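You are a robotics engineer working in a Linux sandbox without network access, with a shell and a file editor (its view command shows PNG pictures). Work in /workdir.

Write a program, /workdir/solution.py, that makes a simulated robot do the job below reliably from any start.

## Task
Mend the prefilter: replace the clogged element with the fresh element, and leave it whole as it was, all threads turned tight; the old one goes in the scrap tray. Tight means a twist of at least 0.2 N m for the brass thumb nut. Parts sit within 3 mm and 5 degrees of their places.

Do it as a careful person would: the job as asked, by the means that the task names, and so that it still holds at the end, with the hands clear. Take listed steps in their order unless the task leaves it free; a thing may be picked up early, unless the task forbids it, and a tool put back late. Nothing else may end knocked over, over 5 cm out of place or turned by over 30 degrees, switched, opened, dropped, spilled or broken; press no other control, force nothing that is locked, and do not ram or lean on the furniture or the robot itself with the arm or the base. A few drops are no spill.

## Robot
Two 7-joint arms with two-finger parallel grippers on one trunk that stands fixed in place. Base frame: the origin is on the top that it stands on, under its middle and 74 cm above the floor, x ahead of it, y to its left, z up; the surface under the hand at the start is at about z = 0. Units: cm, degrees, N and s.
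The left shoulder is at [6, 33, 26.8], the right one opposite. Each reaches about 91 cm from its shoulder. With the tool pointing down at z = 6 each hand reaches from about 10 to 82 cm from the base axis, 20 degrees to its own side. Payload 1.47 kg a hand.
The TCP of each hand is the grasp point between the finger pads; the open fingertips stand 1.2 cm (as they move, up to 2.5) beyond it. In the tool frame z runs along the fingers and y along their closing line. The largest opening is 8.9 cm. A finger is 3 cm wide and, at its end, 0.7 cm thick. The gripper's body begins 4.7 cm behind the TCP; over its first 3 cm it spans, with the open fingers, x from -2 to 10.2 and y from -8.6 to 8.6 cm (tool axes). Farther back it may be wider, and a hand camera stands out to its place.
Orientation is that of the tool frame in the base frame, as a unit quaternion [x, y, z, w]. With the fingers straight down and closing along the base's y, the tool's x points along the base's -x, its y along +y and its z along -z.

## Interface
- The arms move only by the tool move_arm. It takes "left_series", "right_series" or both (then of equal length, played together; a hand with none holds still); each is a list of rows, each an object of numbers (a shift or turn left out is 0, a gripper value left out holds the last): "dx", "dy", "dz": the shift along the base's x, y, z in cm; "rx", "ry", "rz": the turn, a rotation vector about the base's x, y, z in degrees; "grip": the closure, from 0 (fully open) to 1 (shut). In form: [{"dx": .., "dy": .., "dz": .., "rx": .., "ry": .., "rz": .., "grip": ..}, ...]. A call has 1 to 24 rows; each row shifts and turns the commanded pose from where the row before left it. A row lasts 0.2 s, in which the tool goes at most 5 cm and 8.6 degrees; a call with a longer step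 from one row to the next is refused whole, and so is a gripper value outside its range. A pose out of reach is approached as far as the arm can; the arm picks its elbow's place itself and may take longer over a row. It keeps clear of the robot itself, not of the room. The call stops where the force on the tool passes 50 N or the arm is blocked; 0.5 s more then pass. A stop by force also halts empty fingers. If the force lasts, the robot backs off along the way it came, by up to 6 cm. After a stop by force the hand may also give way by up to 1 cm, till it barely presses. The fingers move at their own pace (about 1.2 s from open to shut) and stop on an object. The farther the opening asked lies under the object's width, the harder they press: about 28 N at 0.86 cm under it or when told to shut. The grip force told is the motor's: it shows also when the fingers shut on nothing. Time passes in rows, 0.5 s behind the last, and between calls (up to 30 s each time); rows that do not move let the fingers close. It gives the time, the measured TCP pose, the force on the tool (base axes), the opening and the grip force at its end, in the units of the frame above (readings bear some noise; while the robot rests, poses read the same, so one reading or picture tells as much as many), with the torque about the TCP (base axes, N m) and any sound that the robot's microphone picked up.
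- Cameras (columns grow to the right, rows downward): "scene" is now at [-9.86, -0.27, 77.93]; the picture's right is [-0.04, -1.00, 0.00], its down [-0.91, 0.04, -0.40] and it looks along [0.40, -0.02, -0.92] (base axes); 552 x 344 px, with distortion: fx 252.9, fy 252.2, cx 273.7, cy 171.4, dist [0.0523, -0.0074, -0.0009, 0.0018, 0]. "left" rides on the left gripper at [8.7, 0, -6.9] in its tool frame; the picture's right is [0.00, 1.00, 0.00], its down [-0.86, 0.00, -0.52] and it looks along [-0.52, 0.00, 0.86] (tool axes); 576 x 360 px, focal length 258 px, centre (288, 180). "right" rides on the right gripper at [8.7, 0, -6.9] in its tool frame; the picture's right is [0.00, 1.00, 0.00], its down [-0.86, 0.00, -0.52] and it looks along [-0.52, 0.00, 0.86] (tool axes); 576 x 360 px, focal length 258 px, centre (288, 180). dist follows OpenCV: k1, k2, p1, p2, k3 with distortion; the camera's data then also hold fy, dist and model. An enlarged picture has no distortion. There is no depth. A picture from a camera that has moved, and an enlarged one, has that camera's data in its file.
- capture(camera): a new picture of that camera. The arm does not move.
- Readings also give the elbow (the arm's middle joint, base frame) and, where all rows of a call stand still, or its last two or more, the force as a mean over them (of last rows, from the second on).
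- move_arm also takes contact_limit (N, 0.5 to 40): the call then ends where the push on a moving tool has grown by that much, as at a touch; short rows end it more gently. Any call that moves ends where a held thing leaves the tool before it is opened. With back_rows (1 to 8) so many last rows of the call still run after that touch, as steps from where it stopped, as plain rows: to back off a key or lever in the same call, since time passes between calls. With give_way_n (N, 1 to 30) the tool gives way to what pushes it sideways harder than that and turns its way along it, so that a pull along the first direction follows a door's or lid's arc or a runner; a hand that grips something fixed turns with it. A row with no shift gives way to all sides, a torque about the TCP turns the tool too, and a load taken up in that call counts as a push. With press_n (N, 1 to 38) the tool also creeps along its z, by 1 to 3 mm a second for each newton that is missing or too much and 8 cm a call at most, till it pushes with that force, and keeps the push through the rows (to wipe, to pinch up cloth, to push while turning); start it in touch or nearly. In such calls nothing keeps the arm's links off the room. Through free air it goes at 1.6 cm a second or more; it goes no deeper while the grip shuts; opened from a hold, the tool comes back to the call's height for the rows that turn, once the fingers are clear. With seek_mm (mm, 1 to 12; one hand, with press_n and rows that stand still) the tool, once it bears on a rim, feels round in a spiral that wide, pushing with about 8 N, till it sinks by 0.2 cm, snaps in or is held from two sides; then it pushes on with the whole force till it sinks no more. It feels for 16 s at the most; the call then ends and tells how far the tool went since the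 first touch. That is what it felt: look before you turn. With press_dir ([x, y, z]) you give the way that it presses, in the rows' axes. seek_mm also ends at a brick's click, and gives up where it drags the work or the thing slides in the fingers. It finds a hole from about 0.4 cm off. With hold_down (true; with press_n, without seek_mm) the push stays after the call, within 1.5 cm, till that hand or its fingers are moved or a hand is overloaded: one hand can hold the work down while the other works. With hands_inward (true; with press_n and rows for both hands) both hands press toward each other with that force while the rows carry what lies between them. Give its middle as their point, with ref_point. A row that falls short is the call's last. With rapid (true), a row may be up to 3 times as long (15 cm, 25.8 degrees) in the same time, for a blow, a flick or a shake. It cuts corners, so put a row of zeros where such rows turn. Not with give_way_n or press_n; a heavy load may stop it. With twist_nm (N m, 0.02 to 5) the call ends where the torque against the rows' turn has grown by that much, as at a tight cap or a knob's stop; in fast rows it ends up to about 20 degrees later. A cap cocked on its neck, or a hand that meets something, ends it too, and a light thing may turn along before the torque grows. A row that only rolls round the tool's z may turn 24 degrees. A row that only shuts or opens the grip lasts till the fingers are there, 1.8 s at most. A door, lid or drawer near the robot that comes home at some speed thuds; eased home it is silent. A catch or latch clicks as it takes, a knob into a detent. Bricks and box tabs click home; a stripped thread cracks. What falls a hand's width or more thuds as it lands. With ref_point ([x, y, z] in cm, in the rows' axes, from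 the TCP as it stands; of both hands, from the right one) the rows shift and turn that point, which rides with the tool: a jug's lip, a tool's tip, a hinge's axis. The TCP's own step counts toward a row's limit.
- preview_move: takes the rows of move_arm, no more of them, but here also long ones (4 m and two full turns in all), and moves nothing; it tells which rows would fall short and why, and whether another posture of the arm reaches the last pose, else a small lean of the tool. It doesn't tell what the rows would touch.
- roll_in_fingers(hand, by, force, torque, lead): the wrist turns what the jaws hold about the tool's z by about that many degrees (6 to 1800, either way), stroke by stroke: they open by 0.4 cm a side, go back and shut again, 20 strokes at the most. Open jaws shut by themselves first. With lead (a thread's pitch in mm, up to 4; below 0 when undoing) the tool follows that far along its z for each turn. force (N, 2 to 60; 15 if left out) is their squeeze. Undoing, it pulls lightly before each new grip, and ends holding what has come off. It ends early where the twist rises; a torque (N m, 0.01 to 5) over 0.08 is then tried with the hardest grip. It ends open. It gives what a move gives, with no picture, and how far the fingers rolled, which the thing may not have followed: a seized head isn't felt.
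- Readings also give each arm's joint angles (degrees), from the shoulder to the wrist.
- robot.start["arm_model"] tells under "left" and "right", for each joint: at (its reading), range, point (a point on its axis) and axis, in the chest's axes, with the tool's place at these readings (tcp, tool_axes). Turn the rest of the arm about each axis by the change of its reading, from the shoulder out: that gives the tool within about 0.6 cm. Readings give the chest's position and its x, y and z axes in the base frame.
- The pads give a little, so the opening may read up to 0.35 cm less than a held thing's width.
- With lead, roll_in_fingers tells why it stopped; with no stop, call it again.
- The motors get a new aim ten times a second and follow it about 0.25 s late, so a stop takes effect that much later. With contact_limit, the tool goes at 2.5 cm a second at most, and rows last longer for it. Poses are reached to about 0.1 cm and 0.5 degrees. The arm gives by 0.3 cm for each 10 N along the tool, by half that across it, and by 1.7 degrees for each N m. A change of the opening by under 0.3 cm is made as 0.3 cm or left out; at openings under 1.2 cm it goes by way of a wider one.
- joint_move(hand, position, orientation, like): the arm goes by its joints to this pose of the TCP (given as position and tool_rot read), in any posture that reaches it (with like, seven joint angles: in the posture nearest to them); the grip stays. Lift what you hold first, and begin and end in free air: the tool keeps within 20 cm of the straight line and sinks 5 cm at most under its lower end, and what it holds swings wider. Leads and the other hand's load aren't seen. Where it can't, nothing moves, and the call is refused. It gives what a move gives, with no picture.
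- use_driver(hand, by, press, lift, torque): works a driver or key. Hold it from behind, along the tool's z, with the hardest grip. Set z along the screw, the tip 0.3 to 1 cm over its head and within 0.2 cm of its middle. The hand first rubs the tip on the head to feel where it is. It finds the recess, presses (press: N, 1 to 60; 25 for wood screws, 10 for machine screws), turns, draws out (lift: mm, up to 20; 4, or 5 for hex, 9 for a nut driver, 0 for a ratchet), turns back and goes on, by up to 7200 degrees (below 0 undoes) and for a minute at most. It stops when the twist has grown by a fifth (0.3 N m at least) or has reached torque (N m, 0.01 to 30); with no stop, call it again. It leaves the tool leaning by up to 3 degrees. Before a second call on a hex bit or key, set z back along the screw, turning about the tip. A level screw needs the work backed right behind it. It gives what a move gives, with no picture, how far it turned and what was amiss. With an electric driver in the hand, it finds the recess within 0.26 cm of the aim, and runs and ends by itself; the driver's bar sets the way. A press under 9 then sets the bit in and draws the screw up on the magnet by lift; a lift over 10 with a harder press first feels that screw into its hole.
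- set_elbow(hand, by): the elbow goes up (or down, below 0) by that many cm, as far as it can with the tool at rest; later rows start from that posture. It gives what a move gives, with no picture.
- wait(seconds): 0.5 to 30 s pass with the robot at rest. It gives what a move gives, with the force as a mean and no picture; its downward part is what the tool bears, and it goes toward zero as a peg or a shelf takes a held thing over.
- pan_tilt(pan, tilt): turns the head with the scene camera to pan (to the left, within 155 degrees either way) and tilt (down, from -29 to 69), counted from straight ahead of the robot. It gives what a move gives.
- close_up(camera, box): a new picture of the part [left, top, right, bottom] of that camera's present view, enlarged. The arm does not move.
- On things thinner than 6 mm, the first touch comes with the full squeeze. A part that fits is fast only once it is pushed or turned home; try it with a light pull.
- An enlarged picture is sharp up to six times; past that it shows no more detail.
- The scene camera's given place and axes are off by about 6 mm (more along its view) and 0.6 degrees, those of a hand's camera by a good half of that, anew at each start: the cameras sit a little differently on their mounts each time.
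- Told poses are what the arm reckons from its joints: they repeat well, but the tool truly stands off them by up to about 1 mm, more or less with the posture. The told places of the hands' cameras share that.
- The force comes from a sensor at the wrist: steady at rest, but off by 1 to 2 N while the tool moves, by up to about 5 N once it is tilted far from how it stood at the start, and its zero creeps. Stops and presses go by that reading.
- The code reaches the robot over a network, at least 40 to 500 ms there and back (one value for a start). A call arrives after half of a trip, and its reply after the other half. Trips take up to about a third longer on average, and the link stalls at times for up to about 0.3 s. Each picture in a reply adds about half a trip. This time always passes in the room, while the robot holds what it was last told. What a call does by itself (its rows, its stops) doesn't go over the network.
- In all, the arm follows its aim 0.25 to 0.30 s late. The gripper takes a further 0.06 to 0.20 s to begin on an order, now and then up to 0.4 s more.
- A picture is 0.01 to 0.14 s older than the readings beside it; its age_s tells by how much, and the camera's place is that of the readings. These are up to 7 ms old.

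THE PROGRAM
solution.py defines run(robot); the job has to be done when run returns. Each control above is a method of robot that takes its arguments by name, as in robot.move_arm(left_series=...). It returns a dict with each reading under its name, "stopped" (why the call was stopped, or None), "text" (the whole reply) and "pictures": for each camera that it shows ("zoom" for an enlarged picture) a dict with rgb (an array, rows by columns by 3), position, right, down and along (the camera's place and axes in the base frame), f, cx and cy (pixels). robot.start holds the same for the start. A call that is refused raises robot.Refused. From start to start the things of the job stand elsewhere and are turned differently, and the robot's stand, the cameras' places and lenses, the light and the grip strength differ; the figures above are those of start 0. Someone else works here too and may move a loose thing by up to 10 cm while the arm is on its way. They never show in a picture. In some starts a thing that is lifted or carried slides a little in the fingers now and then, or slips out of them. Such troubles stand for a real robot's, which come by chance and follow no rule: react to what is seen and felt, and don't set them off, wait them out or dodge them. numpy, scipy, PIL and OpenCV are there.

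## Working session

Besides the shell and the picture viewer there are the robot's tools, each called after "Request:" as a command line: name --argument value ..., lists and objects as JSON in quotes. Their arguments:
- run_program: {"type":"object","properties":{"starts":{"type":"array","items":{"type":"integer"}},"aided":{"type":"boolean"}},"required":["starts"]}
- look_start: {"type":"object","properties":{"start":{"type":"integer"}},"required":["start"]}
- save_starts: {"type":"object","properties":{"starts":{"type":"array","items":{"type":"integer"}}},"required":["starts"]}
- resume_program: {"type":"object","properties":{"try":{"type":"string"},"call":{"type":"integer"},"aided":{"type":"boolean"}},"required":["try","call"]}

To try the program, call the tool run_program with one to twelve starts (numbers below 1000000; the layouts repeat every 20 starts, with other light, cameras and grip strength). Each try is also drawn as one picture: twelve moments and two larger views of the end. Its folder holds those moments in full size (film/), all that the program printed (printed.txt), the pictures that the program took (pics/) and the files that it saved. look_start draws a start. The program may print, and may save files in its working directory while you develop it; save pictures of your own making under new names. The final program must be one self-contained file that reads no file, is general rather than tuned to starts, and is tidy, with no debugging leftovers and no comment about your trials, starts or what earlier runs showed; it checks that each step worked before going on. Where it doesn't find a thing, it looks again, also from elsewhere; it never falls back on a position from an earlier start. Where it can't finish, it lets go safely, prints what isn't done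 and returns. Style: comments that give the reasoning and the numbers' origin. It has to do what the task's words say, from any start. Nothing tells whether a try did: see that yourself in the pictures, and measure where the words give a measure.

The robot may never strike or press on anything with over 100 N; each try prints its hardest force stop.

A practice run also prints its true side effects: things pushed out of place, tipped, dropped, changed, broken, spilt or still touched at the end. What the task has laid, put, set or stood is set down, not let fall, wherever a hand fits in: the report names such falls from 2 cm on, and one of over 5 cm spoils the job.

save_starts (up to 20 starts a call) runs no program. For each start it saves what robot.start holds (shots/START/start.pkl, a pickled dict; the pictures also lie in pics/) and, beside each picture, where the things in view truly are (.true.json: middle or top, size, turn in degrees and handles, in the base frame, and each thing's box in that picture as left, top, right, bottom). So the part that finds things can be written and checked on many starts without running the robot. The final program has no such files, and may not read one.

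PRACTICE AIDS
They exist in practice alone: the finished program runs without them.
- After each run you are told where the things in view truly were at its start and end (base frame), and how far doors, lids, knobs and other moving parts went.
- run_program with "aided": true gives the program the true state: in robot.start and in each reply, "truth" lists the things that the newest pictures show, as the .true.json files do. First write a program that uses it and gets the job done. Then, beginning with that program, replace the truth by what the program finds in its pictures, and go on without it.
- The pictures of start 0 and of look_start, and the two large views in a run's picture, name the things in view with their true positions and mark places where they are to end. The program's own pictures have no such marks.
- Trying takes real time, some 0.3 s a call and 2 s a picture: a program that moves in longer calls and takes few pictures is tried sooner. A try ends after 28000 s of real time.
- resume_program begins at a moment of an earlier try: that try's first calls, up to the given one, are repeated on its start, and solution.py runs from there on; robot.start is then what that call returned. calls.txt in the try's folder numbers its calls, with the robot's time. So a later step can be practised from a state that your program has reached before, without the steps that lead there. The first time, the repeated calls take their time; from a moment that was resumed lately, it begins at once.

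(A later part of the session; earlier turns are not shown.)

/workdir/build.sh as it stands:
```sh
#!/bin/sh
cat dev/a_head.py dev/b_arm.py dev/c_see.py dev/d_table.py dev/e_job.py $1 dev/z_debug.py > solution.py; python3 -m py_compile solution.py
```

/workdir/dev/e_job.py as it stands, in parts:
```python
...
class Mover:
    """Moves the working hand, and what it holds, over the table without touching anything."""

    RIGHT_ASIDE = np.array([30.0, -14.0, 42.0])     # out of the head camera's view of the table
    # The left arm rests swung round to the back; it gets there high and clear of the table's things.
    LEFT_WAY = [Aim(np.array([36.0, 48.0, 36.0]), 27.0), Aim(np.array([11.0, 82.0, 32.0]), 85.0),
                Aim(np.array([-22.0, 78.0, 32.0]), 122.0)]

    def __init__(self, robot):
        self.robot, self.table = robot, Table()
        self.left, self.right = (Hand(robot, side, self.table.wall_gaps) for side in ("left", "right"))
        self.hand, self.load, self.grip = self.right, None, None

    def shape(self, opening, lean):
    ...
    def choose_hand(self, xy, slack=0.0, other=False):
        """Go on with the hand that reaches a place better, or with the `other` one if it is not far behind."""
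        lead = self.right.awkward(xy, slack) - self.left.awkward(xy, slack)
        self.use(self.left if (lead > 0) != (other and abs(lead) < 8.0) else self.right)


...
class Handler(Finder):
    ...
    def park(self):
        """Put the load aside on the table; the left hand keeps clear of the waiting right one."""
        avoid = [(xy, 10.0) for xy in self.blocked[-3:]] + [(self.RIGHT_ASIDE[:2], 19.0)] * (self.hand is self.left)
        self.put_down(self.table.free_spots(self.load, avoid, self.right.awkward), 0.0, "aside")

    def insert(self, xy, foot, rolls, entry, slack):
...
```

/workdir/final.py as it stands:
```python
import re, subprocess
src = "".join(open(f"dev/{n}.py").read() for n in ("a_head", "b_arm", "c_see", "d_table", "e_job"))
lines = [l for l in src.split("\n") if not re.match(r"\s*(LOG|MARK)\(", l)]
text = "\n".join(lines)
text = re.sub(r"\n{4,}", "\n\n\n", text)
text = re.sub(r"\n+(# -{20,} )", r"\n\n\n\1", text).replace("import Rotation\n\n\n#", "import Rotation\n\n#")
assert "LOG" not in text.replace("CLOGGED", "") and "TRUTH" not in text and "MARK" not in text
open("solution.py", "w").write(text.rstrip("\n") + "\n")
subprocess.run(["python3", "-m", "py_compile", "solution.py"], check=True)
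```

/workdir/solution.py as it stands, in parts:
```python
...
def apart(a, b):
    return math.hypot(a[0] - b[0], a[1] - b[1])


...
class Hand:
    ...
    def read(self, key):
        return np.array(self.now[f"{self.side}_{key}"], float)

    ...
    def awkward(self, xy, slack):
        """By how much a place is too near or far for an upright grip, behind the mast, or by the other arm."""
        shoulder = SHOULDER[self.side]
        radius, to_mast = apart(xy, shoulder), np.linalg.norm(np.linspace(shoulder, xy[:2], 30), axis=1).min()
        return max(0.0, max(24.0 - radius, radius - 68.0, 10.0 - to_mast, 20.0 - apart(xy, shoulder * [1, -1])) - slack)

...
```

```bash
cd /workdir && python3 sm.py 055 700 2>&1 | cut -c1-900 | head -80; grep -h "twist" runs/055_start243/log.txt; grep -h "rise" runs/055_start243/log.txt
```

```text
== 055_start239  477  935.4 The filter is mended.
||p | p | G p | G p ex+21 | ex+19 G i ex+21 | ex+37 G i i i | ex+31 G i | ex+30 G i ||ex+21 |
== 055_start240  556  964.4 The filter is mended.
||p | p | G p | G p ex+23 | ex+26 G i i i ex+21 | ex+33 G i ex+21 | ex+31 G i i i | ex+29 G i ||ex+23 |
== 055_start241  509  898.8 The filter is mended.
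||p | p | G p | G p ex+21 | ex+28 G i ex+22 | ex+30 G i | ex+31 G i | ex+31 G i ||ex+22 |
== 055_start242  508 1035.5 The filter is mended.
||p | p | G p | G p ex+21 | ex+27 G i ex+21 | ex+41 G i | ex+32 G i | ex+30 G i ||ex+22 |
== 055_start243  671 1120.6 The filter is mended.
||<72 stopped in row 8 (right hand): the held thing left the tool; the> [77 the fingers missed the nut] ex+30 ex-100!(23,7,0.9,t0) ex+30 p | p | G p | G p ex+22 | ex+29 G i ex+21 | ex+41 G [297 the fingers missed the cover] ex+20 ex-19!(29,-21,2.7,t83) ex+35 [359 the place is out of reach] ex+20 ex+36 [401 the place is out of reach] ex+21 ex+36 G i | ex+31 G i | ex+31 G i ||ex+23 |
== 055_start244  487  898.6 The filter is mended.
||p | p | G p | G p ex+22 | ex+30 G i ex+21 | ex+35 G i | ex+31 G i | ex+32 G i ||ex+22 |
== 055_start245  458  946.0 The filter is mended.
||p | p | G p | G p ex+22 | ex+27 G i ex+21 | ex+34 G i | ex+32 G i | ex+29 G i ||ex+22 |
== 055_start246  487  859.0 The filter is mended.
||p | p | G p | G <167  gap 11.45> <168  gap 11.45> p ex+21 | ex+27 G i ex+21 | ex+39 G i | ex+19 G i i i i | ex+22 G i ||ex+21 |
== 055_start247  622 1153.1 The filter is mended.
||p | p | G p | G p ex+23 | ex+28 G i ex+21 | ex+27 G i | ex+30 G i | ex+31 G ex-100!(36,18,0.9,t0) ex+30t180 g77 p ex+20t90 g p ex+23t90 g90 <436  (13.99 -6.89 38.70) (73.50 56.40 -2.70 78.20 -61.30 68.00 129.9> p <437  (13.98 -6.91 38.81) (73.40 56.20 -2.80 78.50 -61.40 67.90 130.0> <439 right hand out of reach, approached as far as the arm can: row 4> <440 right hand out of reach, approached as far as the arm can: row 1> <441 right hand out of reach, approached as far as the arm can: row 1> ex+32 G i i i i ||ex+24 |
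== 055_start248  482  960.9 The filter is mended.
||p | p | G p | G p ex+20 | ex+24 G i ex+21 | ex+40 G i | ex+32 G i | ex+32 G i ||ex+21 |
== 055_start249  468  868.1 The filter is mended.
||p | p | G p | G p ex+22 | ex+31 G i ex+21 | ex+36 G i | ex+31 G i i | ex+31 G i ||ex+23 |
== 055_start256  484 1063.5 The filter is mended.
||p | p | G p | G p ex+20 | ex+27 G i ex+22 | ex+29 G i | ex+30 G i | ex+31 G i ||ex+21 |
 605 1033.8 twist 1 [21.70] -19.16 True
 619 1053.7 twist 0 [21.90] -0.63 True
 633 1072.8 twist 1 [21.70] -0.89 True
 647 1092.4 twist 0 [22.10] -1.25 True
 482  800.7 rise 0.58
 492  825.2 rise 0.42
 502  850.3 rise 0.27
 512  875.1 rise 0.08
 518  886.4 rise 0.01
 562  938.2 rise 0.55
 572  963.1 rise 0.39
 582  988.8 rise 0.21
 592 1013.9 rise 0.04
 596 1020.4 rise 0.07
```

```bash
cd /workdir && awk '$1>=280 && $1<=470' runs/055_start243/log.txt | grep -v guesses | cut -c1-260 | head -70; echo; awk '$1>=60 && $1<=110' runs/055_start243/log.txt | grep -v guesses | cut -c1-260 | head -30
```

```text
 283  551.1 examine cover right 0.41 [32.50 -17.99 3.78 14.75 0.00 0.00] (TRUE (32.50 -18.00 3.70) -76.00 0) ((0.41 0) (0.41 0) (0.41 0) (0.08 180) (0.08 180) (0.07 177) (0.05 180))
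 283  551.1   grips ((0.15 75 0.00 0.00) (0.74 -105 0.00 0.00))
 284  551.1 go_over 0 ([32.50 -17.99 8.70] 104.75 0.00) z 17.30 2
 289  562.5 centred cover [32.50 -17.99 7.40] (([33.70 -22.61] 0.81 False) ([31.29 -13.32] 0.85 False))
 297  573.0 grip cover 0.00 [-0.50 0.10 0.30] True 0.00 [31.00 -18.00 -2.00 161.00 -1.00 37.00 -74.00]
 297  573.0 TROUBLE the fingers missed the cover
 300  577.5 go_over 0 ([24.14 13.48 18.14] 127.00 0.00) z 18.14 2
 304  581.7 go_over 0 ([30.52 10.77 18.14] 7.00 0.00) z 18.14 2
 307  586.5 examine fresh element right 0.20 [26.53 10.37 6.57 4.44 0.00 0.00] (TRUE (26.50 10.30 6.50) 133.00 0) ((0.20 0) (-0.12 77) (-0.13 0) (-0.16 81) (-0.21 80) (-0.22 73) (-0.22 30))
 308  586.5 go_over 0 ([26.02 -24.13 20.79] -73.00 0.00) z 20.79 2
 312  592.8 go_over 0 ([31.33 -14.14 20.79] 107.00 0.00) z 20.79 2
 319  603.2 examine cover right -0.19 [28.99 -21.38 2.72 205.99 83.02 4.65] (TRUE (25.30 -20.80 3.70) -75.00 0) ((-0.23 92) (-0.25 90) (-0.26 55))
 324  612.0 repose ([30.00 -14.00 42.00] 38.37 0.00) [38.00 -30.00 -0.00 113.00 -0.00 97.00 -0.00] [38.00 -30.00 -0.00 113.00 0.00 97.00 0.00] [-2.00 -39.00 55.00]
 330  612.0 go_over 0 ([28.98 -21.47 20.79] -13.00 0.00) z 20.79 2
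 333  619.5 go_over 0 ([23.92 -16.75 20.79] 107.00 0.00) z 20.79 2
 336  624.8 examine cover right 0.35 [25.29 -20.73 3.77 15.37 1.16 0.00] (TRUE (25.30 -20.80 3.70) -75.00 0) ((0.35 1) (0.35 -1) (0.15 30) (-0.05 45) (-0.06 131) (-0.06 180) (-0.06 178))
 341  635.0 repose ([30.00 -14.00 42.00] 38.37 0.00) [38.00 -30.00 -0.00 113.00 -0.00 97.00 -0.00] [39.00 -30.00 -0.00 113.00 -0.00 97.00 0.00] [-2.00 -39.00 55.00]
 342  636.6 repose ([11.00 82.00 32.00] 85.00 0.00) [-84.00 3.00 -0.00 99.00 0.00 79.00 1.00] [-93.00 3.00 9.00 99.00 -1.00 79.00 1.00] [6.00 40.00 56.00]
 343  638.9 repose ([36.00 48.00 36.00] 27.00 0.00) [-27.00 -27.00 0.00 121.00 0.00 86.00 0.00] [-26.00 -27.00 -0.00 121.00 -0.00 86.00 0.00] [-2.00 29.00 55.00]
 343  638.9   grips ((-0.29 -4 0.00 0.00) (0.01 -4 0.00 0.00))
 344  638.9    ? preview left hand would fall short: row 8, 9, 10, 11 (row 8: the arm would meet the other arm; short by 8.1 cm and 11.0 degrees; another posture of the arm reaches the last pose)
 345  638.9    ? preview left hand would fall short: row 13, 14, 15, 16 (row 13: the arm would meet the other arm; short by 8.2 cm and 0.0 degrees; another posture of the arm reaches the last pose)
 346  638.9    ? preview left hand would fall short: row 8, 9, 10, 11, 12, 13, 14, 15, 16 (row 8: the arm would meet the other arm; short by 8.0 cm and 0.0 degrees; another posture of the arm reaches the last pose)
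 347  638.9    ? preview left hand would fall short: row 8, 9, 10, 11 (row 8: the arm would meet the other arm; short by 5.6 cm and 5.0 degrees; another posture of the arm reaches the last pose)
 348  638.9    ? preview left hand would fall short: row 8, 9, 10, 11, 12 (row 8: the arm would meet the other arm; short by 8.1 cm and 11.0 degrees; another posture of the arm reaches the last pose)
 349  638.9    ? preview left hand would fall short: row 13, 14, 15, 16, 17 (row 13: the arm would meet the other arm; short by 8.1 cm and 0.0 degrees; another posture of the arm reaches the last pose)
 350  638.9    ? preview left hand would fall short: row 8, 9, 10, 11, 12, 13, 14, 15, 16, 17 (row 8: the arm would meet the other arm; short by 8.0 cm and 0.0 degrees; another posture of the arm reaches the last pose)
 351  638.9    ? preview left hand would fall short: row 8, 9, 10, 11, 12 (row 8: the arm would meet the other arm; short by 6.0 cm and 5.0 degrees; another posture of the arm reaches the last pose)
 352  638.9    ? preview left hand would fall short: row 8, 9, 10, 11 (row 8: the arm would meet the other arm; short by 8.1 cm and 11.0 degrees; another posture of the arm reaches the last pose)
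 353  638.9    ? preview left hand would fall short: row 13, 14, 15, 16 (row 13: the arm would meet the other arm; short by 8.2 cm and 0.0 degrees; another posture of the arm reaches the last pose)
 354  638.9    ? preview left hand would fall short: row 8, 9, 10, 11, 12, 13, 14, 15, 16 (row 8: the arm would meet the other arm; short by 8.0 cm and 0.0 degrees; another posture of the arm reaches the last pose)
 355  638.9    ? preview left hand would fall short: row 8, 9, 10, 11 (row 8: the arm would meet the other arm; short by 5.6 cm and 5.0 degrees; another posture of the arm reaches the last pose)
 356  638.9    ? preview left hand would fall short: row 8, 9, 10, 11, 12 (row 8: the arm would meet the other arm; short by 8.1 cm and 11.0 degrees; another posture of the arm reaches the last pose)
 357  638.9    ? preview left hand would fall short: row 13, 14, 15, 16, 17 (row 13: the arm would meet the other arm; short by 8.1 cm and 0.0 degrees; another posture of the arm reaches the last pose)
 358  638.9    ? preview left hand would fall short: row 8, 9, 10, 11, 12, 13, 14, 15, 16, 17 (row 8: the arm would meet the other arm; short by 8.1 cm and 0.0 degrees; another posture of the arm reaches the last pose)
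 359  638.9    ? preview left hand would fall short: row 8, 9, 10, 11, 12 (row 8: the arm would meet the other arm; short by 7.0 cm and 6.0 degrees; another posture of the arm reaches the last pose)
 359  638.9 TROUBLE the place is out of reach
 362  644.8 repose ([11.00 82.00 32.00] 85.00 0.00) [-84.00 3.00 -0.00 99.00 0.00 79.00 1.00] [-76.00 3.00 -9.00 99.00 0.00 79.00 1.00] [7.00 39.00 56.00]
 363  647.2 repose ([-22.00 78.00 32.00] 122.00 0.00) [-122.00 10.00 -0.00 89.00 0.00 80.00 0.00] [-118.00 10.00 -4.00 89.00 1.00 81.00 -0.00] [1.00 42.00 55.00]
 364  647.2 go_over 0 ([30.41 11.34 18.14] 14.00 0.00) z 18.14 2
 368  651.4 go_over 0 ([23.75 13.25 18.14] 134.00 0.00) z 18.14 2
 371  656.2 examine fresh element right 0.20 [26.58 10.41 6.60 11.78 -2.90 0.00] (TRUE (26.50 10.30 6.50) 133.00 0) ((0.20 0) (-0.10 74) (-0.12 0) (-0.16 88) (-0.25 37) (-0.25 90) (-0.28 84))
 372  656.2 go_over 0 ([23.66 -17.07 20.79] 114.00 0.00) z 20.79 2
 375  661.6 go_over 0 ([29.26 -21.14 20.79] -6.00 0.00) z 20.79 2
 379  667.6 examine cover right 0.36 [25.29 -20.73 3.70 15.37 0.00 0.00] (TRUE (25.30 -20.80 3.70) -75.00 0) ((0.36 0) (0.12 34) (0.11 32) (0.06 34) (-0.05 180) (-0.05 130) (-0.08 179))
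 383  676.7 repose ([30.00 -14.00 42.00] 38.37 0.00) [38.00 -30.00 -0.00 113.00 -0.00 97.00 -0.00] [39.00 -30.00 -0.00 113.00 -0.00 97.00 0.00] [-2.00 -39.00 55.00]
 384  678.3 repose ([11.00 82.00 32.00] 85.00 0.00) [-84.00 3.00 -0.00 99.00 0.00 79.00 1.00] [-93.00 3.00 9.00 99.00 -0.00 79.00 2.00] [6.00 40.00 56.00]
 385  681.2 repose ([36.00 48.00 36.00] 27.00 0.00) [-27.00 -27.00 0.00 121.00 0.00 86.00 0.00] [-26.00 -27.00 -0.00 121.00 -0.00 86.00 1.00] [-2.00 29.00 55.00]
 385  681.2   grips ((0.01 -4 0.00 0.00) (0.71 -4 0.00 0.00))
 386  681.2    ? preview left hand would fall short: row 8, 9, 10, 11 (row 8: the arm would meet the other arm; short by 8.1 cm and 11.0 degrees; another posture of the arm reaches the last pose)
 387  681.2    ? preview left hand would fall short: row 13, 14, 15, 16 (row 13: the arm would meet the other arm; short by 8.2 cm and 0.0 degrees; another posture of the arm reaches the last pose)
 388  681.2    ? preview left hand would fall short: row 8, 9, 10, 11, 12, 13, 14, 15, 16 (row 8: the arm would meet the other arm; short by 8.0 cm and 0.0 degrees; another posture of the arm reaches the last pose)
 389  681.2    ? preview left hand would fall short: row 8, 9, 10, 11 (row 8: the arm would meet the other arm; short by 5.6 cm and 5.0 degrees; another posture of the arm reaches the last pose)
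 390  681.2    ? preview left hand would fall short: row 8, 9, 10, 11, 12 (row 8: the arm would meet the other arm; short by 7.9 cm and 11.0 degrees; another posture of the arm reaches the last pose)
 391  681.2    ? preview left hand would fall short: row 13, 14, 15, 16, 17 (row 13: the arm would meet the other arm; short by 7.9 cm and 0.0 degrees; another posture of the arm reaches the last pose)
 392  681.2    ? preview left hand would fall short: row 8, 9, 10, 11, 12, 13, 14, 15, 16, 17 (row 8: the arm would meet the other arm; short by 7.9 cm and 0.0 degrees; another posture of the arm reaches the last pose)
 393  681.2    ? preview left hand would fall short: row 8, 9, 10, 11, 12 (row 8: the arm would meet the other arm; short by 6.9 cm and 6.0 degrees; another posture of the arm reaches the last pose)
 394  681.2    ? preview left hand would fall short: row 8, 9, 10, 11 (row 8: the arm would meet the other arm; short by 8.1 cm and 11.0 degrees; another posture of the arm reaches the last pose)
 395  681.2    ? preview left hand would fall short: row 13, 14, 15, 16 (row 13: the arm would meet the other arm; short by 8.2 cm and 0.0 degrees; another posture of the arm reaches the last pose)
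 396  681.2    ? preview left hand would fall short: row 8, 9, 10, 11, 12, 13, 14, 15, 16 (row 8: the arm would meet the other arm; short by 8.0 cm and 0.0 degrees; another posture of the arm reaches the last pose)
 397  681.2    ? preview left hand would fall short: row 8, 9, 10, 11 (row 8: the arm would meet the other arm; short by 5.6 cm and 5.0 degrees; another posture of the arm reaches the last pose)
 398  681.2    ? preview left hand would fall short: row 8, 9, 10, 11, 12 (row 8: the arm would meet the other arm; short by 8.1 cm and 11.0 degrees; another posture of the arm reaches the last pose)
 399  681.2    ? preview left hand would fall short: row 13, 14, 15, 16, 17 (row 13: the arm would meet the other arm; short by 8.1 cm and 0.0 degrees; another posture of the arm reaches the last pose)
 400  681.2    ? preview left hand would fall short: row 8, 9, 10, 11, 12, 13, 14, 15, 16, 17 (row 8: the arm would meet the other arm; short by 8.0 cm and 0.0 degrees; another posture of the arm reaches the last pose)
 401  681.2    ? preview left hand would fall short: row 8, 9, 10, 11, 12 (row 8: the arm would meet the other arm; short by 6.0 cm and 5.0 degrees; another posture of the arm reaches the last pose)
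 401  681.2 TROUBLE the place is out of reach
 404  687.1 repose ([11.00 82.00 32.00] 85.00 0.00) [-84.00 3.00 -0.00 99.00 0.00 79.00 1.00] [-75.00 3.00 -9.00 99.00 0.00 79.00 1.00] [7.00 40.00 56.00]
 405  689.6 repose ([-22.00 78.00 32.00] 122.00 0.00) [-122.00 10.00 -0.00 89.00 0.00 80.00 0.00] [-118.00 10.00 -4.00 89.00 1.00 81.00 -0.00] [1.00 42.00 55.00]
 406  689.6 go_over 0 ([30.58 10.48 18.14] 1.00 0.00) z 18.14 2
 410  693.6 go_over 0 ([24.52 13.84 18.14] 121.00 0.00) z 18.14 2

  72  154.9    ! move_arm stopped in row 8 (right hand): the held thing left the tool; the commanded pose is now the measured one
  77  171.0 TROUBLE the fingers missed the nut
  80  176.3 go_over 0 ([20.69 10.08 17.30] 127.00 0.00) z 17.31 2
  83  177.9 go_over 0 ([27.07 7.37 17.30] 7.00 0.00) z 17.30 2
  86  182.7 examine first nut right 0.30 [23.07 6.91 12.95 46.63 0.00 0.00] (TRUE (23.10 6.80 12.90) -31.00 0) ((0.30 0) (0.16 90) (0.15 50) (0.14 50) (0.14 50) (0.12 42) (0.11 90))
  87  182.7 go_over 0 ([23.10 6.89 14.15] 143.80 0.00) z 17.30 2
  95  201.8 unscrewed 1 0.62 2.52
  96  201.8 go_over 0 ([38.50 19.50 2.75] 58.24 0.40) z 17.60 2
  97  204.2 TROUBLE it slipped out of the fingers
 103  213.5 repose ([30.00 -14.00 42.00] 38.37 0.00) [38.00 -30.00 -0.00 113.00 -0.00 97.00 -0.00] [40.00 -30.00 -1.00 113.00 -0.00 97.00 0.00] [-2.00 -39.00 55.00]
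 104  213.5 go_over 0 ([24.20 10.70 17.30] 74.00 0.00) z 17.30 2
 108  217.8 go_over 0 ([35.03 5.60 17.30] -6.00 0.00) z 17.30 2
 110  221.0 examine first nut right -1.00 [23.10 6.85 0.90 0.00 0.00 0.00] (TRUE (23.10 6.90 12.90) 128.00 0) ()
```

```bash
cd /workdir && awk '$1>=335 && $1<=470' runs/055_start247/log.txt | grep -v guesses | cut -c1-300 | head -70
```

```text
 336  645.7    ! move_arm heard: thud | stopped in row 5 (right hand): the held thing left the tool; the commanded pose is now the measured one
 336  645.7 TROUBLE it slipped out of the fingers
 338  647.4 go_over 0 ([34.69 21.59 17.30] 107.00 0.00) z 17.30 2
 342  650.1 go_over 0 ([39.76 16.86 17.30] -13.00 0.00) z 17.30 2
 345  655.0 examine second nut right -1.00 [35.86 17.76 0.90 0.00 0.00 0.00] (TRUE (40.70 24.30 0.90) 42.00 180) ()
 349  661.6 repose ([30.00 -14.00 42.00] 38.37 0.00) [38.00 -30.00 -0.00 113.00 0.00 97.00 -0.00] [37.00 -30.00 1.00 113.00 0.00 97.00 -0.00] [-2.00 -39.00 55.00]
 353  661.6 go_over 0 ([39.80 21.48 17.30] 67.00 0.00) z 17.30 2
 357  668.0 go_over 0 ([29.28 26.94 17.30] 167.00 0.00) z 17.30 2
 361  674.4 examine second nut right 0.30 [40.72 24.24 0.90 330.79 180.80 0.00] (TRUE (40.70 24.30 0.90) 42.00 180) ((0.30 180) (0.29 180) (0.28 0) (0.28 0) (0.21 50) (0.18 50) (0.12 50))
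 361  674.4   grips ((0.66 -103 -15 77) (0.80 92 -15 77) (0.93 107 -15 77) (0.94 -88 -15 77))
 362  674.4 go_over 0 ([41.18 23.79 2.95] -44.21 -15) z 17.55 2
 371  696.6 grip second nut 2.60 [0.40 -0.60 0.10] False 77 [60.00 52.00 -9.00 74.00 27.00 55.00 82.00]
 373  699.1 go_over 0 ([40.40 13.51 2.55] 53.51 62) z 30.00 2
 378  711.1 repose ([40.40 13.51 30.00] 53.51 62) [54.00 -1.00 -0.00 141.00 -0.00 -22.00 0.00] [54.00 -1.00 -0.00 142.00 1.00 -22.00 -1.00] [9.00 -29.00 56.00]
 381  726.1 put_down second nut right [41.50 15.00 1.46] 0.05 0.00 62 [53.00 49.00 1.00 132.00 0.00 -63.00 -1.00] 4.82
 386  738.4 repose ([37.51 9.60 30.00] 53.51 0.00) [54.00 10.00 0.00 93.00 0.00 77.00 -0.00] [53.00 10.00 0.00 93.00 0.00 77.00 0.00] [12.00 -25.00 55.00]
 387  738.4 go_over 0 ([40.33 18.83 17.30] 107.00 0.00) z 17.30 2
 390  741.0 go_over 0 ([45.40 14.10 17.30] -13.00 0.00) z 17.30 2
 393  745.9 examine second nut right 0.20 [41.39 14.74 1.36 50.46 90.00 0.00] (TRUE (41.40 14.70 1.30) 140.00 90) ((0.18 90) (0.07 50) (0.06 0) (0.04 159) (0.04 151) (0.04 188) (0.04 188))
 393  745.9   grips ((2.31 -3 0 0) (2.60 0 0 0) (2.62 12 0 0) (2.64 -18 0 0))
 394  745.9 go_over 0 ([41.61 15.01 2.65] 50.46 0) z 17.30 2
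 399  761.0 grip second nut 2.53 [0.50 -0.10 0.30] False 0 [57.00 39.00 -4.00 96.00 3.00 44.00 1.00]
 401  763.5 go_over 0 ([29.82 25.37 2.65] -21.89 0) z 17.50 2
 405  779.9 put_down second nut right [29.50 25.50 1.29] 0.08 -89.68 0 [76.00 46.00 -10.00 85.00 10.00 50.00 84.00] 0.43
 408  784.0 go_over 0 ([33.47 25.99 17.30] 7.00 0.00) z 17.30 2
 412  787.3 go_over 0 ([27.09 28.69 17.30] 127.00 0.00) z 17.30 2
 415  792.4 examine second nut right 0.23 [29.50 25.50 1.36 336.62 90.00 0.00] (TRUE (29.50 25.50 1.30) 68.00 90) ((0.23 90) (0.15 53) (0.15 0) (0.15 39) (0.13 10) (0.10 196) (0.10 151))
 415  792.4   grips ((0.50 -91 -33 90) (2.48 89 0 0) (2.48 -91 0 0) (2.60 -1 0 0))
 416  792.4    ? preview right hand would fall short: row 5, 6 (row 5: the arm is stretched; short by 0.9 cm and 19.0 degrees; another posture of the arm reaches the last pose)
 417  792.4    ? preview right hand would fall short: row 4, 5, 6, 7, 8 (row 4: the arm is stretched; short by 0.1 cm and 10.0 degrees; another posture of the arm reaches the last pose)
 418  792.4    ? preview right hand would fall short: row 6, 7 (row 6: the arm is stretched; short by 0.1 cm and 7.0 degrees; another posture of the arm reaches the last pose)
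 419  792.4 go_over 0 ([30.88 24.90 3.07] -23.38 -33) z 17.62 3
 427  813.3 grip second nut 2.53 [0.40 -0.20 0.40] False 90 [53.00 50.00 5.00 79.00 33.00 62.00 61.00]
 429  815.8 go_over 0 ([42.84 20.15 2.42] -21.25 57) z 30.00 2
 433  823.4 repose ([42.84 20.15 30.00] -21.25 57) [73.00 34.00 -0.00 73.00 -57.00 84.00 107.00] [74.00 34.00 -1.00 73.00 -57.00 84.00 107.00] [12.00 -13.00 48.00]
 436  838.2    ! elbow low (13.99 -6.89 38.70) (73.50 56.40 -2.70 78.20 -61.30 68.00 129.90)
 436  838.2 put_down second nut right [44.50 19.50 0.92] 0.21 -76.53 57 [74.00 56.00 -3.00 78.00 -61.00 68.00 130.00] 1.79
 437  839.5    ! elbow low (13.98 -6.91 38.81) (73.40 56.20 -2.80 78.50 -61.40 67.90 130.00)
 439  845.1    ! move_arm right hand out of reach, approached as far as the arm can: row 4 (row 4: the arm would meet the other arm; short by 1.6 cm and 0.0
 440  846.0    ! move_arm right hand out of reach, approached as far as the arm can: row 1 (row 1: the arm would meet the other arm; short by 2.8 cm and 0.0
 441  846.8    ! move_arm right hand out of reach, approached as far as the arm can: row 1 (row 1: the arm would meet the other arm; short by 2.9 cm and 0.0
 442  848.8 repose ([36.63 18.59 30.00] -21.25 0.00) [59.00 26.00 0.00 71.00 0.00 83.00 81.00] [58.00 26.00 1.00 71.00 -1.00 83.00 81.00] [15.00 -18.00 51.00]
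 443  848.8 go_over 0 ([47.85 17.32 17.30] -33.00 0.00) z 17.30 2
 446  851.0 go_over 0 ([41.15 21.68 17.30] 147.00 0.00) z 17.30 2
 451  859.5 examine second nut right 0.32 [44.50 19.63 0.98 -5.46 0.00 0.00] (TRUE (44.50 19.60 0.90) 84.00 0) ((0.31 0) (0.30 4) (0.19 28) (0.16 170) (0.15 169) (0.13 50) (0.12 143))
 451  859.5   grips ((0.06 1 0.00 0.00) (0.09 -14 0.00 0.00) (0.09 16 0.00 0.00) (0.12 -29 0.00 0.00))
 452  859.5 go_over 0 ([44.50 19.63 2.75] 54.54 0.00) z 17.30 2
 456  869.6 centred second nut [44.50 19.63 1.80] (([44.51 19.59] 0.87 True))
 463  879.1 grip second nut 2.60 [0.40 0.00 0.20] True 0.00 [52.00 49.00 3.00 78.00 -3.00 53.00 1.00]
 465  881.6 go_over 0 ([29.91 13.64 14.15] 146.85 0.00) z 17.60 2
```

```bash
cd /workdir && cat dev/d_table.py
```

```text
# ---------------------------------------------------------------- what stands where

class Block(NamedTuple):
    """An upright prism with a rounded rectangle for its plan."""
    xy: np.ndarray
    top: float
    radius: float = 0.0
    half: tuple = (0.0, 0.0)
    angle: float = 0.0

    def gap(self, points):
        """The gap to each point, below 0 inside. Height counts double, since it is known better."""
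        over = abs((points[..., :2] - self.xy) @ axes(self.angle).T) - self.half
        beside = np.linalg.norm(np.maximum(over, 0), axis=-1) + np.minimum(over.max(-1), 0) - self.radius
        return np.maximum(beside, 2 * (points[..., 2] - self.top))


@functools.cache
def hand_shape(opening, lean=0.0):
    """Points on the hand's outside in the tool frame: fingers, knuckles, body, wrist and camera."""
    half = opening / 2
    cuts = np.array([(-20.0, 4.5, 4.5), (-7.7, 3.8, 4.5), (-4.7, 2.0, max(half + 4.2, 6.5)), (-3.2, 1.8, half + 4.0),
                     (-1.5, 1.5, half + 2.6), (0.5, 1.3, half + 1.0), (FINGER_TIP, 1.3, half + 0.8)])  # z, x, y
    square = [(x, y) for x in (-1, 0, 1) for y in np.linspace(-1, 1, 9) if x or abs(y) == 1]
    points = [(x * np.interp(z, cuts[:, 0], cuts[:, 1]), y * np.interp(z, cuts[:, 0], cuts[:, 2]), z)
              for z in (*cuts[:, 0], 1.5, -0.5, -2.4, -4.0, -5.7, -6.7, -10.0, -13.0, -16.0) for x, y in square]
    camera = [(x, y, -4.7) for x in np.linspace(3.0, 10.2, 6) for y in np.linspace(-2.5, 2.5, 5)]
    wrist = 6.0 if lean < 30 else WRIST_OFFSET + 4.5    # in a far lean its bend may hang low on any side
    points += [(*wrist * unit(turn), -WRIST_BACK) for turn in range(0, 360, 15)]
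    return np.array([*points, *camera, (11.0, -2.5, -8.5), (11.0, 2.5, -8.5)])


class Thing:
    """A loose part. Its `place` is "home" on the filter, "aside" on the table, "tray", or "astray"."""

    def __init__(self, name, kind, place):
        self.name, self.kind, self.place, self.pose = name, kind, place, None
        self.misses = []    # the grips that have failed on it since it was last held

    xy = property(lambda self: self.pose[:2])
    upright = property(lambda self: abs(self.pose[4]) < 33)

    def stand(self, xy, floor, angle=0.0, tilt=0):
        self.pose = np.array([*xy[:2], floor + self.kind.level(tilt), angle, tilt, 0.0])

    def point(self, height):
        """The point of its axis at this height over its foot."""
        return self.kind.placed([0, 0, height], self.pose)

    def hull(self):
        return self.kind.placed(self.kind.hull, self.pose)

    def blocks(self):
        for part, hull in self.kind.hulls.items():
            points, plan = self.kind.placed(hull, self.pose), axes(self.pose[3])
            low, high = (f(points[:, :2] @ plan.T, axis=0) for f in (np.min, np.max))
            radius = part.radius * (self.pose[4] % 180 == 0)
            half = np.maximum((high - low) / 2 - radius, 0)
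            yield Block((low + high) / 2 @ plan, points[:, 2].max(), radius, half, self.pose[3])


class Table:
    """What stands on the table, to keep the hand and its load clear of it."""

    def __init__(self):
        self.blocks = {"mast": [Block(np.zeros(2), 80.0, 1.5, (2.5, 2.0)), Block(np.zeros(2), 3.0, 5.5)],
                       "shoulders": [Block(xy, 40.0, 8.5) for xy in SHOULDER.values()]}
        self.edges, self.screens = np.array([[1.0, 0.0, -1000.0]]), []     # none are known yet

    def note(self, thing):
        self.blocks[thing.name] = list(thing.blocks())

    def note_filter(self, studs):
        """The plate with the socket and the studs; the pipe fittings may be on either of its long sides."""
        centre, axis = np.mean(studs, 0), bearing(studs[1] - studs[0])
        self.blocks["filter"] = [Block(centre, 1.0, 0.0, (7.7, 4.2), axis), Block(centre, 4.5, 3.2),
                                 Block(centre, 3.3, 1.0, (1.2, 4.6), axis)]
        self.blocks["studs"] = [Block(stud, STUD_TOP, 0.5) for stud in studs]

    def note_tray(self, middle, angle):
        walls = [Block(middle + side * TRAY_HALF * across @ axes(angle), TRAY_RIM, 0.2, TRAY_HALF * across[::-1], angle)
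                 for side in (-1, 1) for across in np.eye(2)]
        self.blocks.update({"tray": [Block(middle, TRAY_FLOOR, 0.0, TRAY_HALF, angle)], "tray walls": walls})

    def chart(self, view):
        """Note the table's edges and the leaflet's stand, as a flight of steps, from the head's view."""
        self.screens.clear()
        points, colours = view.plan(MIDDLE, 0.0, 64.0, 0.5)
        top = (tints(cv2.GaussianBlur(colours, (0, 0), 0.8))[0] > view.table_tints[0] - 0.15) & view.shows(points)
        labels = cv2.connectedComponents(cv2.morphologyEx(np.uint8(top), cv2.MORPH_OPEN, np.ones((5, 5))))[1]
        hull = ConvexHull(points[labels == np.bincount(labels[labels > 0]).argmax()][:, :2])
        # The short sides of the outline only round off corners, where an arm or the leaflet hides the table.
        self.edges = hull.equations[np.linalg.norm(np.diff(hull.points[hull.simplices], axis=1)[:, 0], axis=1) > 8.0]
        stand = find_leaflet(view, MIDDLE, self.edge_gaps)
        xy, angle, corners = stand[:2], stand[2], np.array([(-1, -1), (1, -1), (1, 1), (-1, 1)])
        self.blocks["leaflet"] = [Block(xy + inset * unit(angle + 90), LEAFLET_TOP * (k + 1) / 8, 0.5,
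                                        LEAFLET_HALF - [0, inset], angle)
                                  for k, inset in enumerate(np.arange(8) * LEAFLET_LEAN / 16)]
        # Its print shows the very parts that are looked for, so the board and its foot are screened off.
        self.screens += [on_leaflet(stand, *(1.03 * corners.T)),
                         np.c_[xy + corners * (LEAFLET_HALF + 0.5) @ axes(angle), np.zeros(4)]]
        LOG("leaflet", stand)

    def edge_gaps(self, points, facing=-1.0):
        """The gap to the table's edges, or to those that face ahead by that much. They are seen to about 1.5 cm."""
        edges = self.edges[self.edges[:, 0] >= facing]
        return -(points[..., :2] @ edges[:, :2].T + edges[:, 2]).max(-1) - 1.5

    def wall_gaps(self, points):
        """Walls stand behind the table's far edges."""
        return self.edge_gaps(points, 0.3)

    def gaps(self, points, but=()):
        """The gap from each point to anything but the things named."""
        gaps = [block.gap(points) for name, blocks in self.blocks.items() if name not in but for block in blocks]
        return np.min(gaps if "walls" in but else [*gaps, self.wall_gaps(points)], 0)

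    def room(self, points, but=()):
        return float(self.gaps(points, but).min())

    def doubt(self, kind, pose):
        """What a match loses where a thing cannot rest: 0.1 a cm that it floats, sinks in or is off the table."""
        hull = kind.placed(kind.hull, pose)
        floor, room = hull[:, 2].min(), self.room(hull, ("walls",))
        # The table's level is exact, whereas the blocks are up to 1 cm too big.
        floats, sinks = min(floor - 0.2, room - 0.6), max(-floor - 0.2, -room - 1.0)
        return 0.1 * max(0.0, floats, sinks, -self.edge_gaps(hull).min() - 3.0)

    def free_spots(self, thing, avoid, awkward):
        """Places to put a thing aside, each with a cost: best are near ones with room round them, in easy reach."""
        grid = MIDDLE + np.array(list(itertools.product(np.arange(-30, 30, 1.5), repeat=2)))
        radius = max(part.radius + 0.7 * part.half_length for part in thing.kind.parts)
        gap, edge = self.gaps(np.c_[grid, np.zeros(len(grid))]) - radius, self.edge_gaps(grid)
        way, right = (np.linalg.norm(grid - xy, axis=1) for xy in (thing.xy, SHOULDER["right"]))
        unease = np.maximum(right - 62, 0) + np.maximum(15 - edge, 0) + sum(
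            np.maximum(least - np.linalg.norm(grid - xy, axis=1), 0)
            for xy, least in [(SHOULDER["left"], 24), ((0, 0), 21), (SHOULDER["right"], 32), *avoid])
        costs, spots = 0.1 * way - 0.4 * np.minimum(gap, 5.5) + 0.3 * unease, []
        for k in np.argsort(costs):
            if (len(spots) < 60 and gap[k] > 1.5 and edge[k] > 6 and not awkward(grid[k], -2.0)
                    and all(apart(grid[k], xy) > 2.5 for _, xy in spots)):
                spots.append((costs[k], grid[k]))
        return spots
```

```bash
cd /workdir && python3 - <<'E'
p='dev/e_job.py'
s=open(p).read()
def rep(a,b):
    global s
    assert s.count(a)==1,a
    s=s.replace(a,b)
rep("""# out of the head camera's view of the table
""","""# out of the head camera's view of the table
    BARRED = 19.0                                   # waiting there, the right hand bars the left one this far round
""")
rep("""        lead = self.right.awkward(xy, slack) - self.left.awkward(xy, slack)
""","""        barred = max(0.0, self.BARRED - apart(xy, self.RIGHT_ASIDE))
        lead = self.right.awkward(xy, slack) - self.left.awkward(xy, slack) - barred
""")
rep("""        avoid = [(xy, 10.0) for xy in self.blocked[-3:]] + [(self.RIGHT_ASIDE[:2], 19.0)] * (self.hand is self.left)
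""","""        avoid = [(xy, 10.0) for xy in self.blocked[-3:]]
        avoid += [(self.RIGHT_ASIDE[:2], self.BARRED)] * (self.hand is self.left)
""")
open(p,'w').write(s)
E
python3 final.py && awk 'length>120' solution.py | wc -l; python3 unused.py; wc -l solution.py; sed -n 150,372p dev/c_see.py
```

```text
0
never read: ['_', 'run']
no docstring: ['pixels', 'shows', 'blocks', 'fit_element']
1818 solution.py

    def score(self, kind, pose):
        """How much better than by chance a thing in this pose explains the picture: half by edges, half by colours."""
        points, normals, weights = self.outline(kind, pose)
        moments = cv2.remap(self.moments, self.cells(points)[None], None, cv2.INTER_LINEAR)[0]
        fill = sum((self.maps[colour] * s).sum() for colour, s in self.stencils(kind, pose).items())
        return float(self.clarity(moments, normals) @ weights + fill) / 2 - kind.chance

    def sweep(self, kind, pose, half):
        """The best score of this pose when shifted by up to `half`, and the pose so shifted."""
        n = round(half / self.cell)
        votes = self.votes(*self.outline(kind, pose), n)
        for colour, stencil in self.stencils(kind, pose).items():
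            votes += cv2.matchTemplate(self.maps[colour], stencil[n:-n, n:-n], cv2.TM_CCORR)
        best = np.unravel_index(votes.argmax(), votes.shape)
        return float(votes[best]) / 2 - kind.chance, pose + np.r_[(np.array(best) - n) * self.cell, 0, 0, 0, 0]


def guess_poses(view, kind, xy, half, floor, tilts):
    """Scored poses of a thing that rests on this level within `half` of xy, the best first."""
    # The outline changes with the direction of view, so it is drawn anew for tiles some 25 degrees wide.
    count = math.ceil(half / (0.22 * (view.origin[2] - floor)))
    tile, found = half / count, []
    for shift, tilt in itertools.product(itertools.product(range(1 - count, count, 2), repeat=2), tilts):
        middle, z = np.asarray(xy)[:2] + tile * np.array(shift), floor + kind.level(tilt)
        plan = Plan(view, middle, z, tile + 1.4 * kind.size, kind.step / 3)
        if plan.maps[kind.head.colour].sum() * plan.cell ** 2 < 2.0:  # less than half a nut's face
            continue
        turns = 360 if tilt % 180 else 1 if kind.round else 180
        tried = [plan.sweep(kind, np.array([*middle, z, angle, tilt, 0.0]), tile)
                 for angle in np.arange(0, turns, min(15, 35 / kind.size))]  # the far end moves 0.6 cm a step
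        kept = []
        for score, pose in sorted(tried, key=lambda t: -t[0]):
            if all(apart(pose, other) > 1.5 or abs(wrap(pose[3] - other[3])) > 40 for _, other in kept):
                kept.append((score, pose))
        found += kept[:3]
    return sorted(found, key=lambda f: -f[0])


def refine_pose(views, kind, pose, doubt):
    """Fit a guess from the first view to all views, which tell its height. Gives its score less `doubt`, and it."""
    plans = [Plan(view, pose, pose[2], 3.0 + 1.4 * kind.size, kind.step / 3) for view in views]

    def score(p):  # a thing is more likely to rest as it does on a flat top
        askew = abs(p[4] - kind.nearest_rest(p[4]))
        return np.mean([plan.score(kind, p) for plan in plans]) - doubt(kind, p) - 0.001 * askew

    sight = np.r_[(views[0].origin - pose[:3]) / (views[0].origin[2] - pose[2]), 0, 0, 0]
    pose = max((pose + rise * sight for rise in np.arange(-0.25, 2.6, 0.25)), key=score)
    best, turn = score(pose), math.degrees(1 / kind.size)
    moves = [sight, *np.diag([1, 1, 1, turn, turn, turn])[:6 if pose[4] % 180 and not kind.round else 5]]
    for step in (0.3, 0.15, 0.07):
        for _ in range(6):
            before = best
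            for move, sign in itertools.product(moves, (step, -step)):
                trial = score(pose + sign * move)
                if trial > best + 1e-4:
                    best, pose = trial, pose + sign * move
            if best == before:
                break
    return best, pose


class Disc(NamedTuple):
    xy: np.ndarray
    score: float
    yellow: bool


def fit_disc(view, xy, z, radius):
    """Refine a disc on its rim; gives its middle, its radius and the share of the rim that agrees."""
    xy, size = np.array(xy, float), radius
    for window in (0.18, 0.08):
        points = circle(xy, z, size * (1 + np.linspace(-window, window, 41)), 90)
        colours = cv2.GaussianBlur(view.colours(points), (0, 0), sigmaX=0.2 / window, sigmaY=0.6)
        slope = np.linalg.norm(np.gradient(colours, axis=1), axis=-1)
        # The innermost strong edge on each spoke is the face's rim; those farther out belong to the flank.
        crest = (slope[:, 1:-1] >= slope[:, :-2]) & (slope[:, 1:-1] > slope[:, 2:])
        crest &= slope[:, 1:-1] > 0.45 * slope.max(1, keepdims=True)
        index = crest.argmax(1) + 1
        good = crest.any(1) & (slope[np.arange(90), index] > 6 * window)
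        if good.sum() < 20:
            return xy, size, 0.0
        rim = points[np.arange(90), index, :2][good]
        fit = least_squares(lambda p: np.linalg.norm(rim - p[:2], axis=1) - p[2], [*xy, size],
                            loss="cauchy", f_scale=0.015 * radius)
        xy, size = fit.x[:2], fit.x[2]
    return xy, size, float((abs(fit.fun) < 0.035 * radius).sum() / 90)


def find_discs(view, xy, half, z, radius, share=0.62, tolerance=0.12):
    """Level discs of this radius and height within `half` of xy, of whose rim `share` is seen; clearest first."""
    xy, cell = np.asarray(xy)[:2], radius / 10
    reach, normals = round(half / cell), range(0, 360, 10)
    plan = Plan(view, xy, z, (reach + 13) * cell, cell)
    votes = plan.votes(np.array([xy + radius * unit(a) for a in normals]), normals, [1 / 36] * 36, reach)
    peaks = np.argwhere((votes > share) & (votes >= cv2.dilate(votes, np.ones((7, 7)))))
    discs = []
    for peak in sorted(peaks, key=lambda p: -votes[tuple(p)])[:8]:
        middle, size, seen = fit_disc(view, xy + (peak - reach) * cell, z, radius)
        face = np.median(view.colours(circle(middle, z, [0.5 * size, 0.7 * size], 24)).reshape(-1, 3), 0)
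        new = all(apart(middle, disc.xy) > radius for disc in discs)
        if new and seen >= 0.8 * share and abs(size / radius - 1) < tolerance:
            discs.append(Disc(middle, float(votes[tuple(peak)]) * seen, bool(tints(face)[1] < -0.35)))
    return sorted(discs, key=lambda d: -d.score)


def find_nut_pairs(view, xy, half):
    """Pairs of brass discs at the height and the spacing of the fitted nuts."""
    nuts = [disc.xy for disc in find_discs(view, xy, half, NUT_TOP, NUT.head.radius) if disc.yellow]
    return [sorted(pair, key=sum) for pair in itertools.combinations(nuts, 2) if abs(apart(*pair) - STUD_SPAN) < 0.6]


def find_tray(view, xy, half):
    """Middle and bearing of the red patch, if it has the whole tray's size."""
    points, colours = view.plan(xy, TRAY_RIM - 0.2, half, 0.2)
    green, blue = tints(cv2.GaussianBlur(colours, (0, 0), 1.0))
    red = ((green < -0.5) & (blue > -0.4) & view.shows(points)).astype(np.uint8)
    count, labels = cv2.connectedComponents(red)
    for label in range(1, count):
        middle, size, angle = cv2.minAreaRect(points[labels == label][:, :2].astype(np.float32))
        if np.allclose(sorted(size, reverse=True), 2 * TRAY_HALF, atol=1.5):
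            return np.array(middle), angle + 90 * (size[1] > size[0])
    return None


def on_leaflet(stands, across, up):
    """Points of the leaflet's board for stands at (x, y, bearing); -1 and 1 are the board's edges."""
    turn = np.exp(1j * np.radians(stands[..., 2:]))
    plan = turn * (across * LEAFLET_HALF[0] + 1j * ((up + 1) / 2 * LEAFLET_LEAN - LEAFLET_HALF[1]))
    return np.stack(np.broadcast_arrays(stands[..., :1] + plan.real, stands[..., 1:2] + plan.imag,
                                        (up + 1) / 2 * LEAFLET_TOP), -1)


def find_leaflet(view, xy, edge_gaps):
    """The stand on the table whose board is brightest against its surroundings, by a coarse and a fine search."""
    along, edge, best = np.tile(np.linspace(-0.9, 0.9, 7), 2), np.repeat([-1, 1], 7), np.array([*xy, 0.0])
    for half, step, margin in ((60.0, 2.0, 0.1), (3.0, 0.3, 0.04)):     # 3 degrees move its ends by 1 cm
        steps = np.arange(-half, half, step)
        stands = best + np.array(list(itertools.product(steps, steps, 3 * steps)))
        stands, scores = stands[edge_gaps(on_leaflet(stands, np.array([-1, 1]), -1)).min(1) > -6.0], []
        for batch in np.array_split(stands, len(stands) // 5000 + 1):
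            inside, outside = (on_leaflet(batch, np.r_[along, size * edge], np.r_[size * edge, along])
                               for size in (1 - margin, 1 + margin))
            contrast = np.log((view.colours(inside)[..., 0] + 20) / (view.colours(outside)[..., 0] + 20))
            scores += list((np.clip(contrast, -0.4, 0.4) * view.shows(outside)).mean(1))
        best = stands[np.argmax(scores)]
    return best


class Camera:
    """One of the robot's cameras, for whole and for enlarged pictures."""

    def __init__(self, robot, name, screens):
        self.robot, self.name, self.screens = robot, name, screens

    def whole(self):
        return View(self.robot.capture(camera=self.name)["pictures"][self.name], self.screens)

    def part(self, wide, point, reach):
        """A picture of `reach` cm round a point, enlarged by no more than the six times that stay sharp."""
        height, width = wide.rgb.shape[:2]
        half = max(wide.focus[1] * reach / max((point - wide.origin) @ wide.axes[2], 1.0), height / 11.5)
        if half >= height / 2:
            return self.whole()
        half = np.array([half * width / height, half])
        middle = np.clip(wide.pixels(point), half, [width, height] - half)
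        box = [int(round(v)) for v in (*(middle - half), *(middle + half))]
        return View(self.robot.close_up(camera=self.name, box=box)["pictures"]["zoom"], self.screens)


class HeadCamera(Camera):
    """The scene camera. `shift` is how far it is off its given place."""

    def __init__(self, robot, screens):
        super().__init__(robot, "scene", screens)
        self.shift, self.wide = np.zeros(3), None

    def look(self, point=None, reach=None):
        if point is None:
            view = self.wide = self.whole()
        else:
            view = self.part(self.wide, point, reach)
        return view.placed(view.origin + self.shift, view.axes)


class HandCamera(Camera):
    """A hand's camera. `mount` is its shift and turn from the seat that it is told to have."""

    def __init__(self, robot, hand, screens):
        super().__init__(robot, hand.side, screens)
        self.hand, self.lens, back = hand, View(robot.start["pictures"][hand.side], screens), hand.rot.inv()
        self.seat, self.mount = (back.apply(self.lens.origin - hand.pos), back.apply(self.lens.axes)), np.zeros(6)

    def pose(self, pos, rot, mount):
        return (pos + rot.apply(self.seat[0] + mount[:3]),
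                (rot * Rotation.from_rotvec(mount[3:], degrees=True)).apply(self.seat[1]))

    def look(self, point, reach):
        pose = self.pose(self.hand.pos, self.hand.rot, self.mount)
        return self.part(self.lens.placed(*pose), point, reach).placed(*pose)

    def calibrate(self, sightings, studs):
        """Fit the mount and both studs to sightings of the nuts; gives the studs and the median miss.

        A mounting error turns with the wrist and the studs do not, so sightings at different rolls part them.
        """
        def misses(p):
            for index, pos, rot, ray in sightings:
                origin, axes = self.pose(pos, rot, p[4:])
                line = ray @ axes
                yield (origin + line * (NUT_TOP - origin[2]) / line[2])[:2] - p[2 * index:2 * index + 2]

        def misfit(p):  # the mount is off by some 0.4 cm and degrees; arcsinh softens a bad sighting
            return np.concatenate([p[4:] / 0.4, *(3 * np.arcsinh(miss / 0.06) for miss in misses(p))])

        fit = least_squares(misfit, np.r_[studs[0], studs[1], self.mount]).x
        self.mount = fit[4:]
        return [fit[:2], fit[2:4]], float(np.median([np.linalg.norm(miss) for miss in misses(fit)]))
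```

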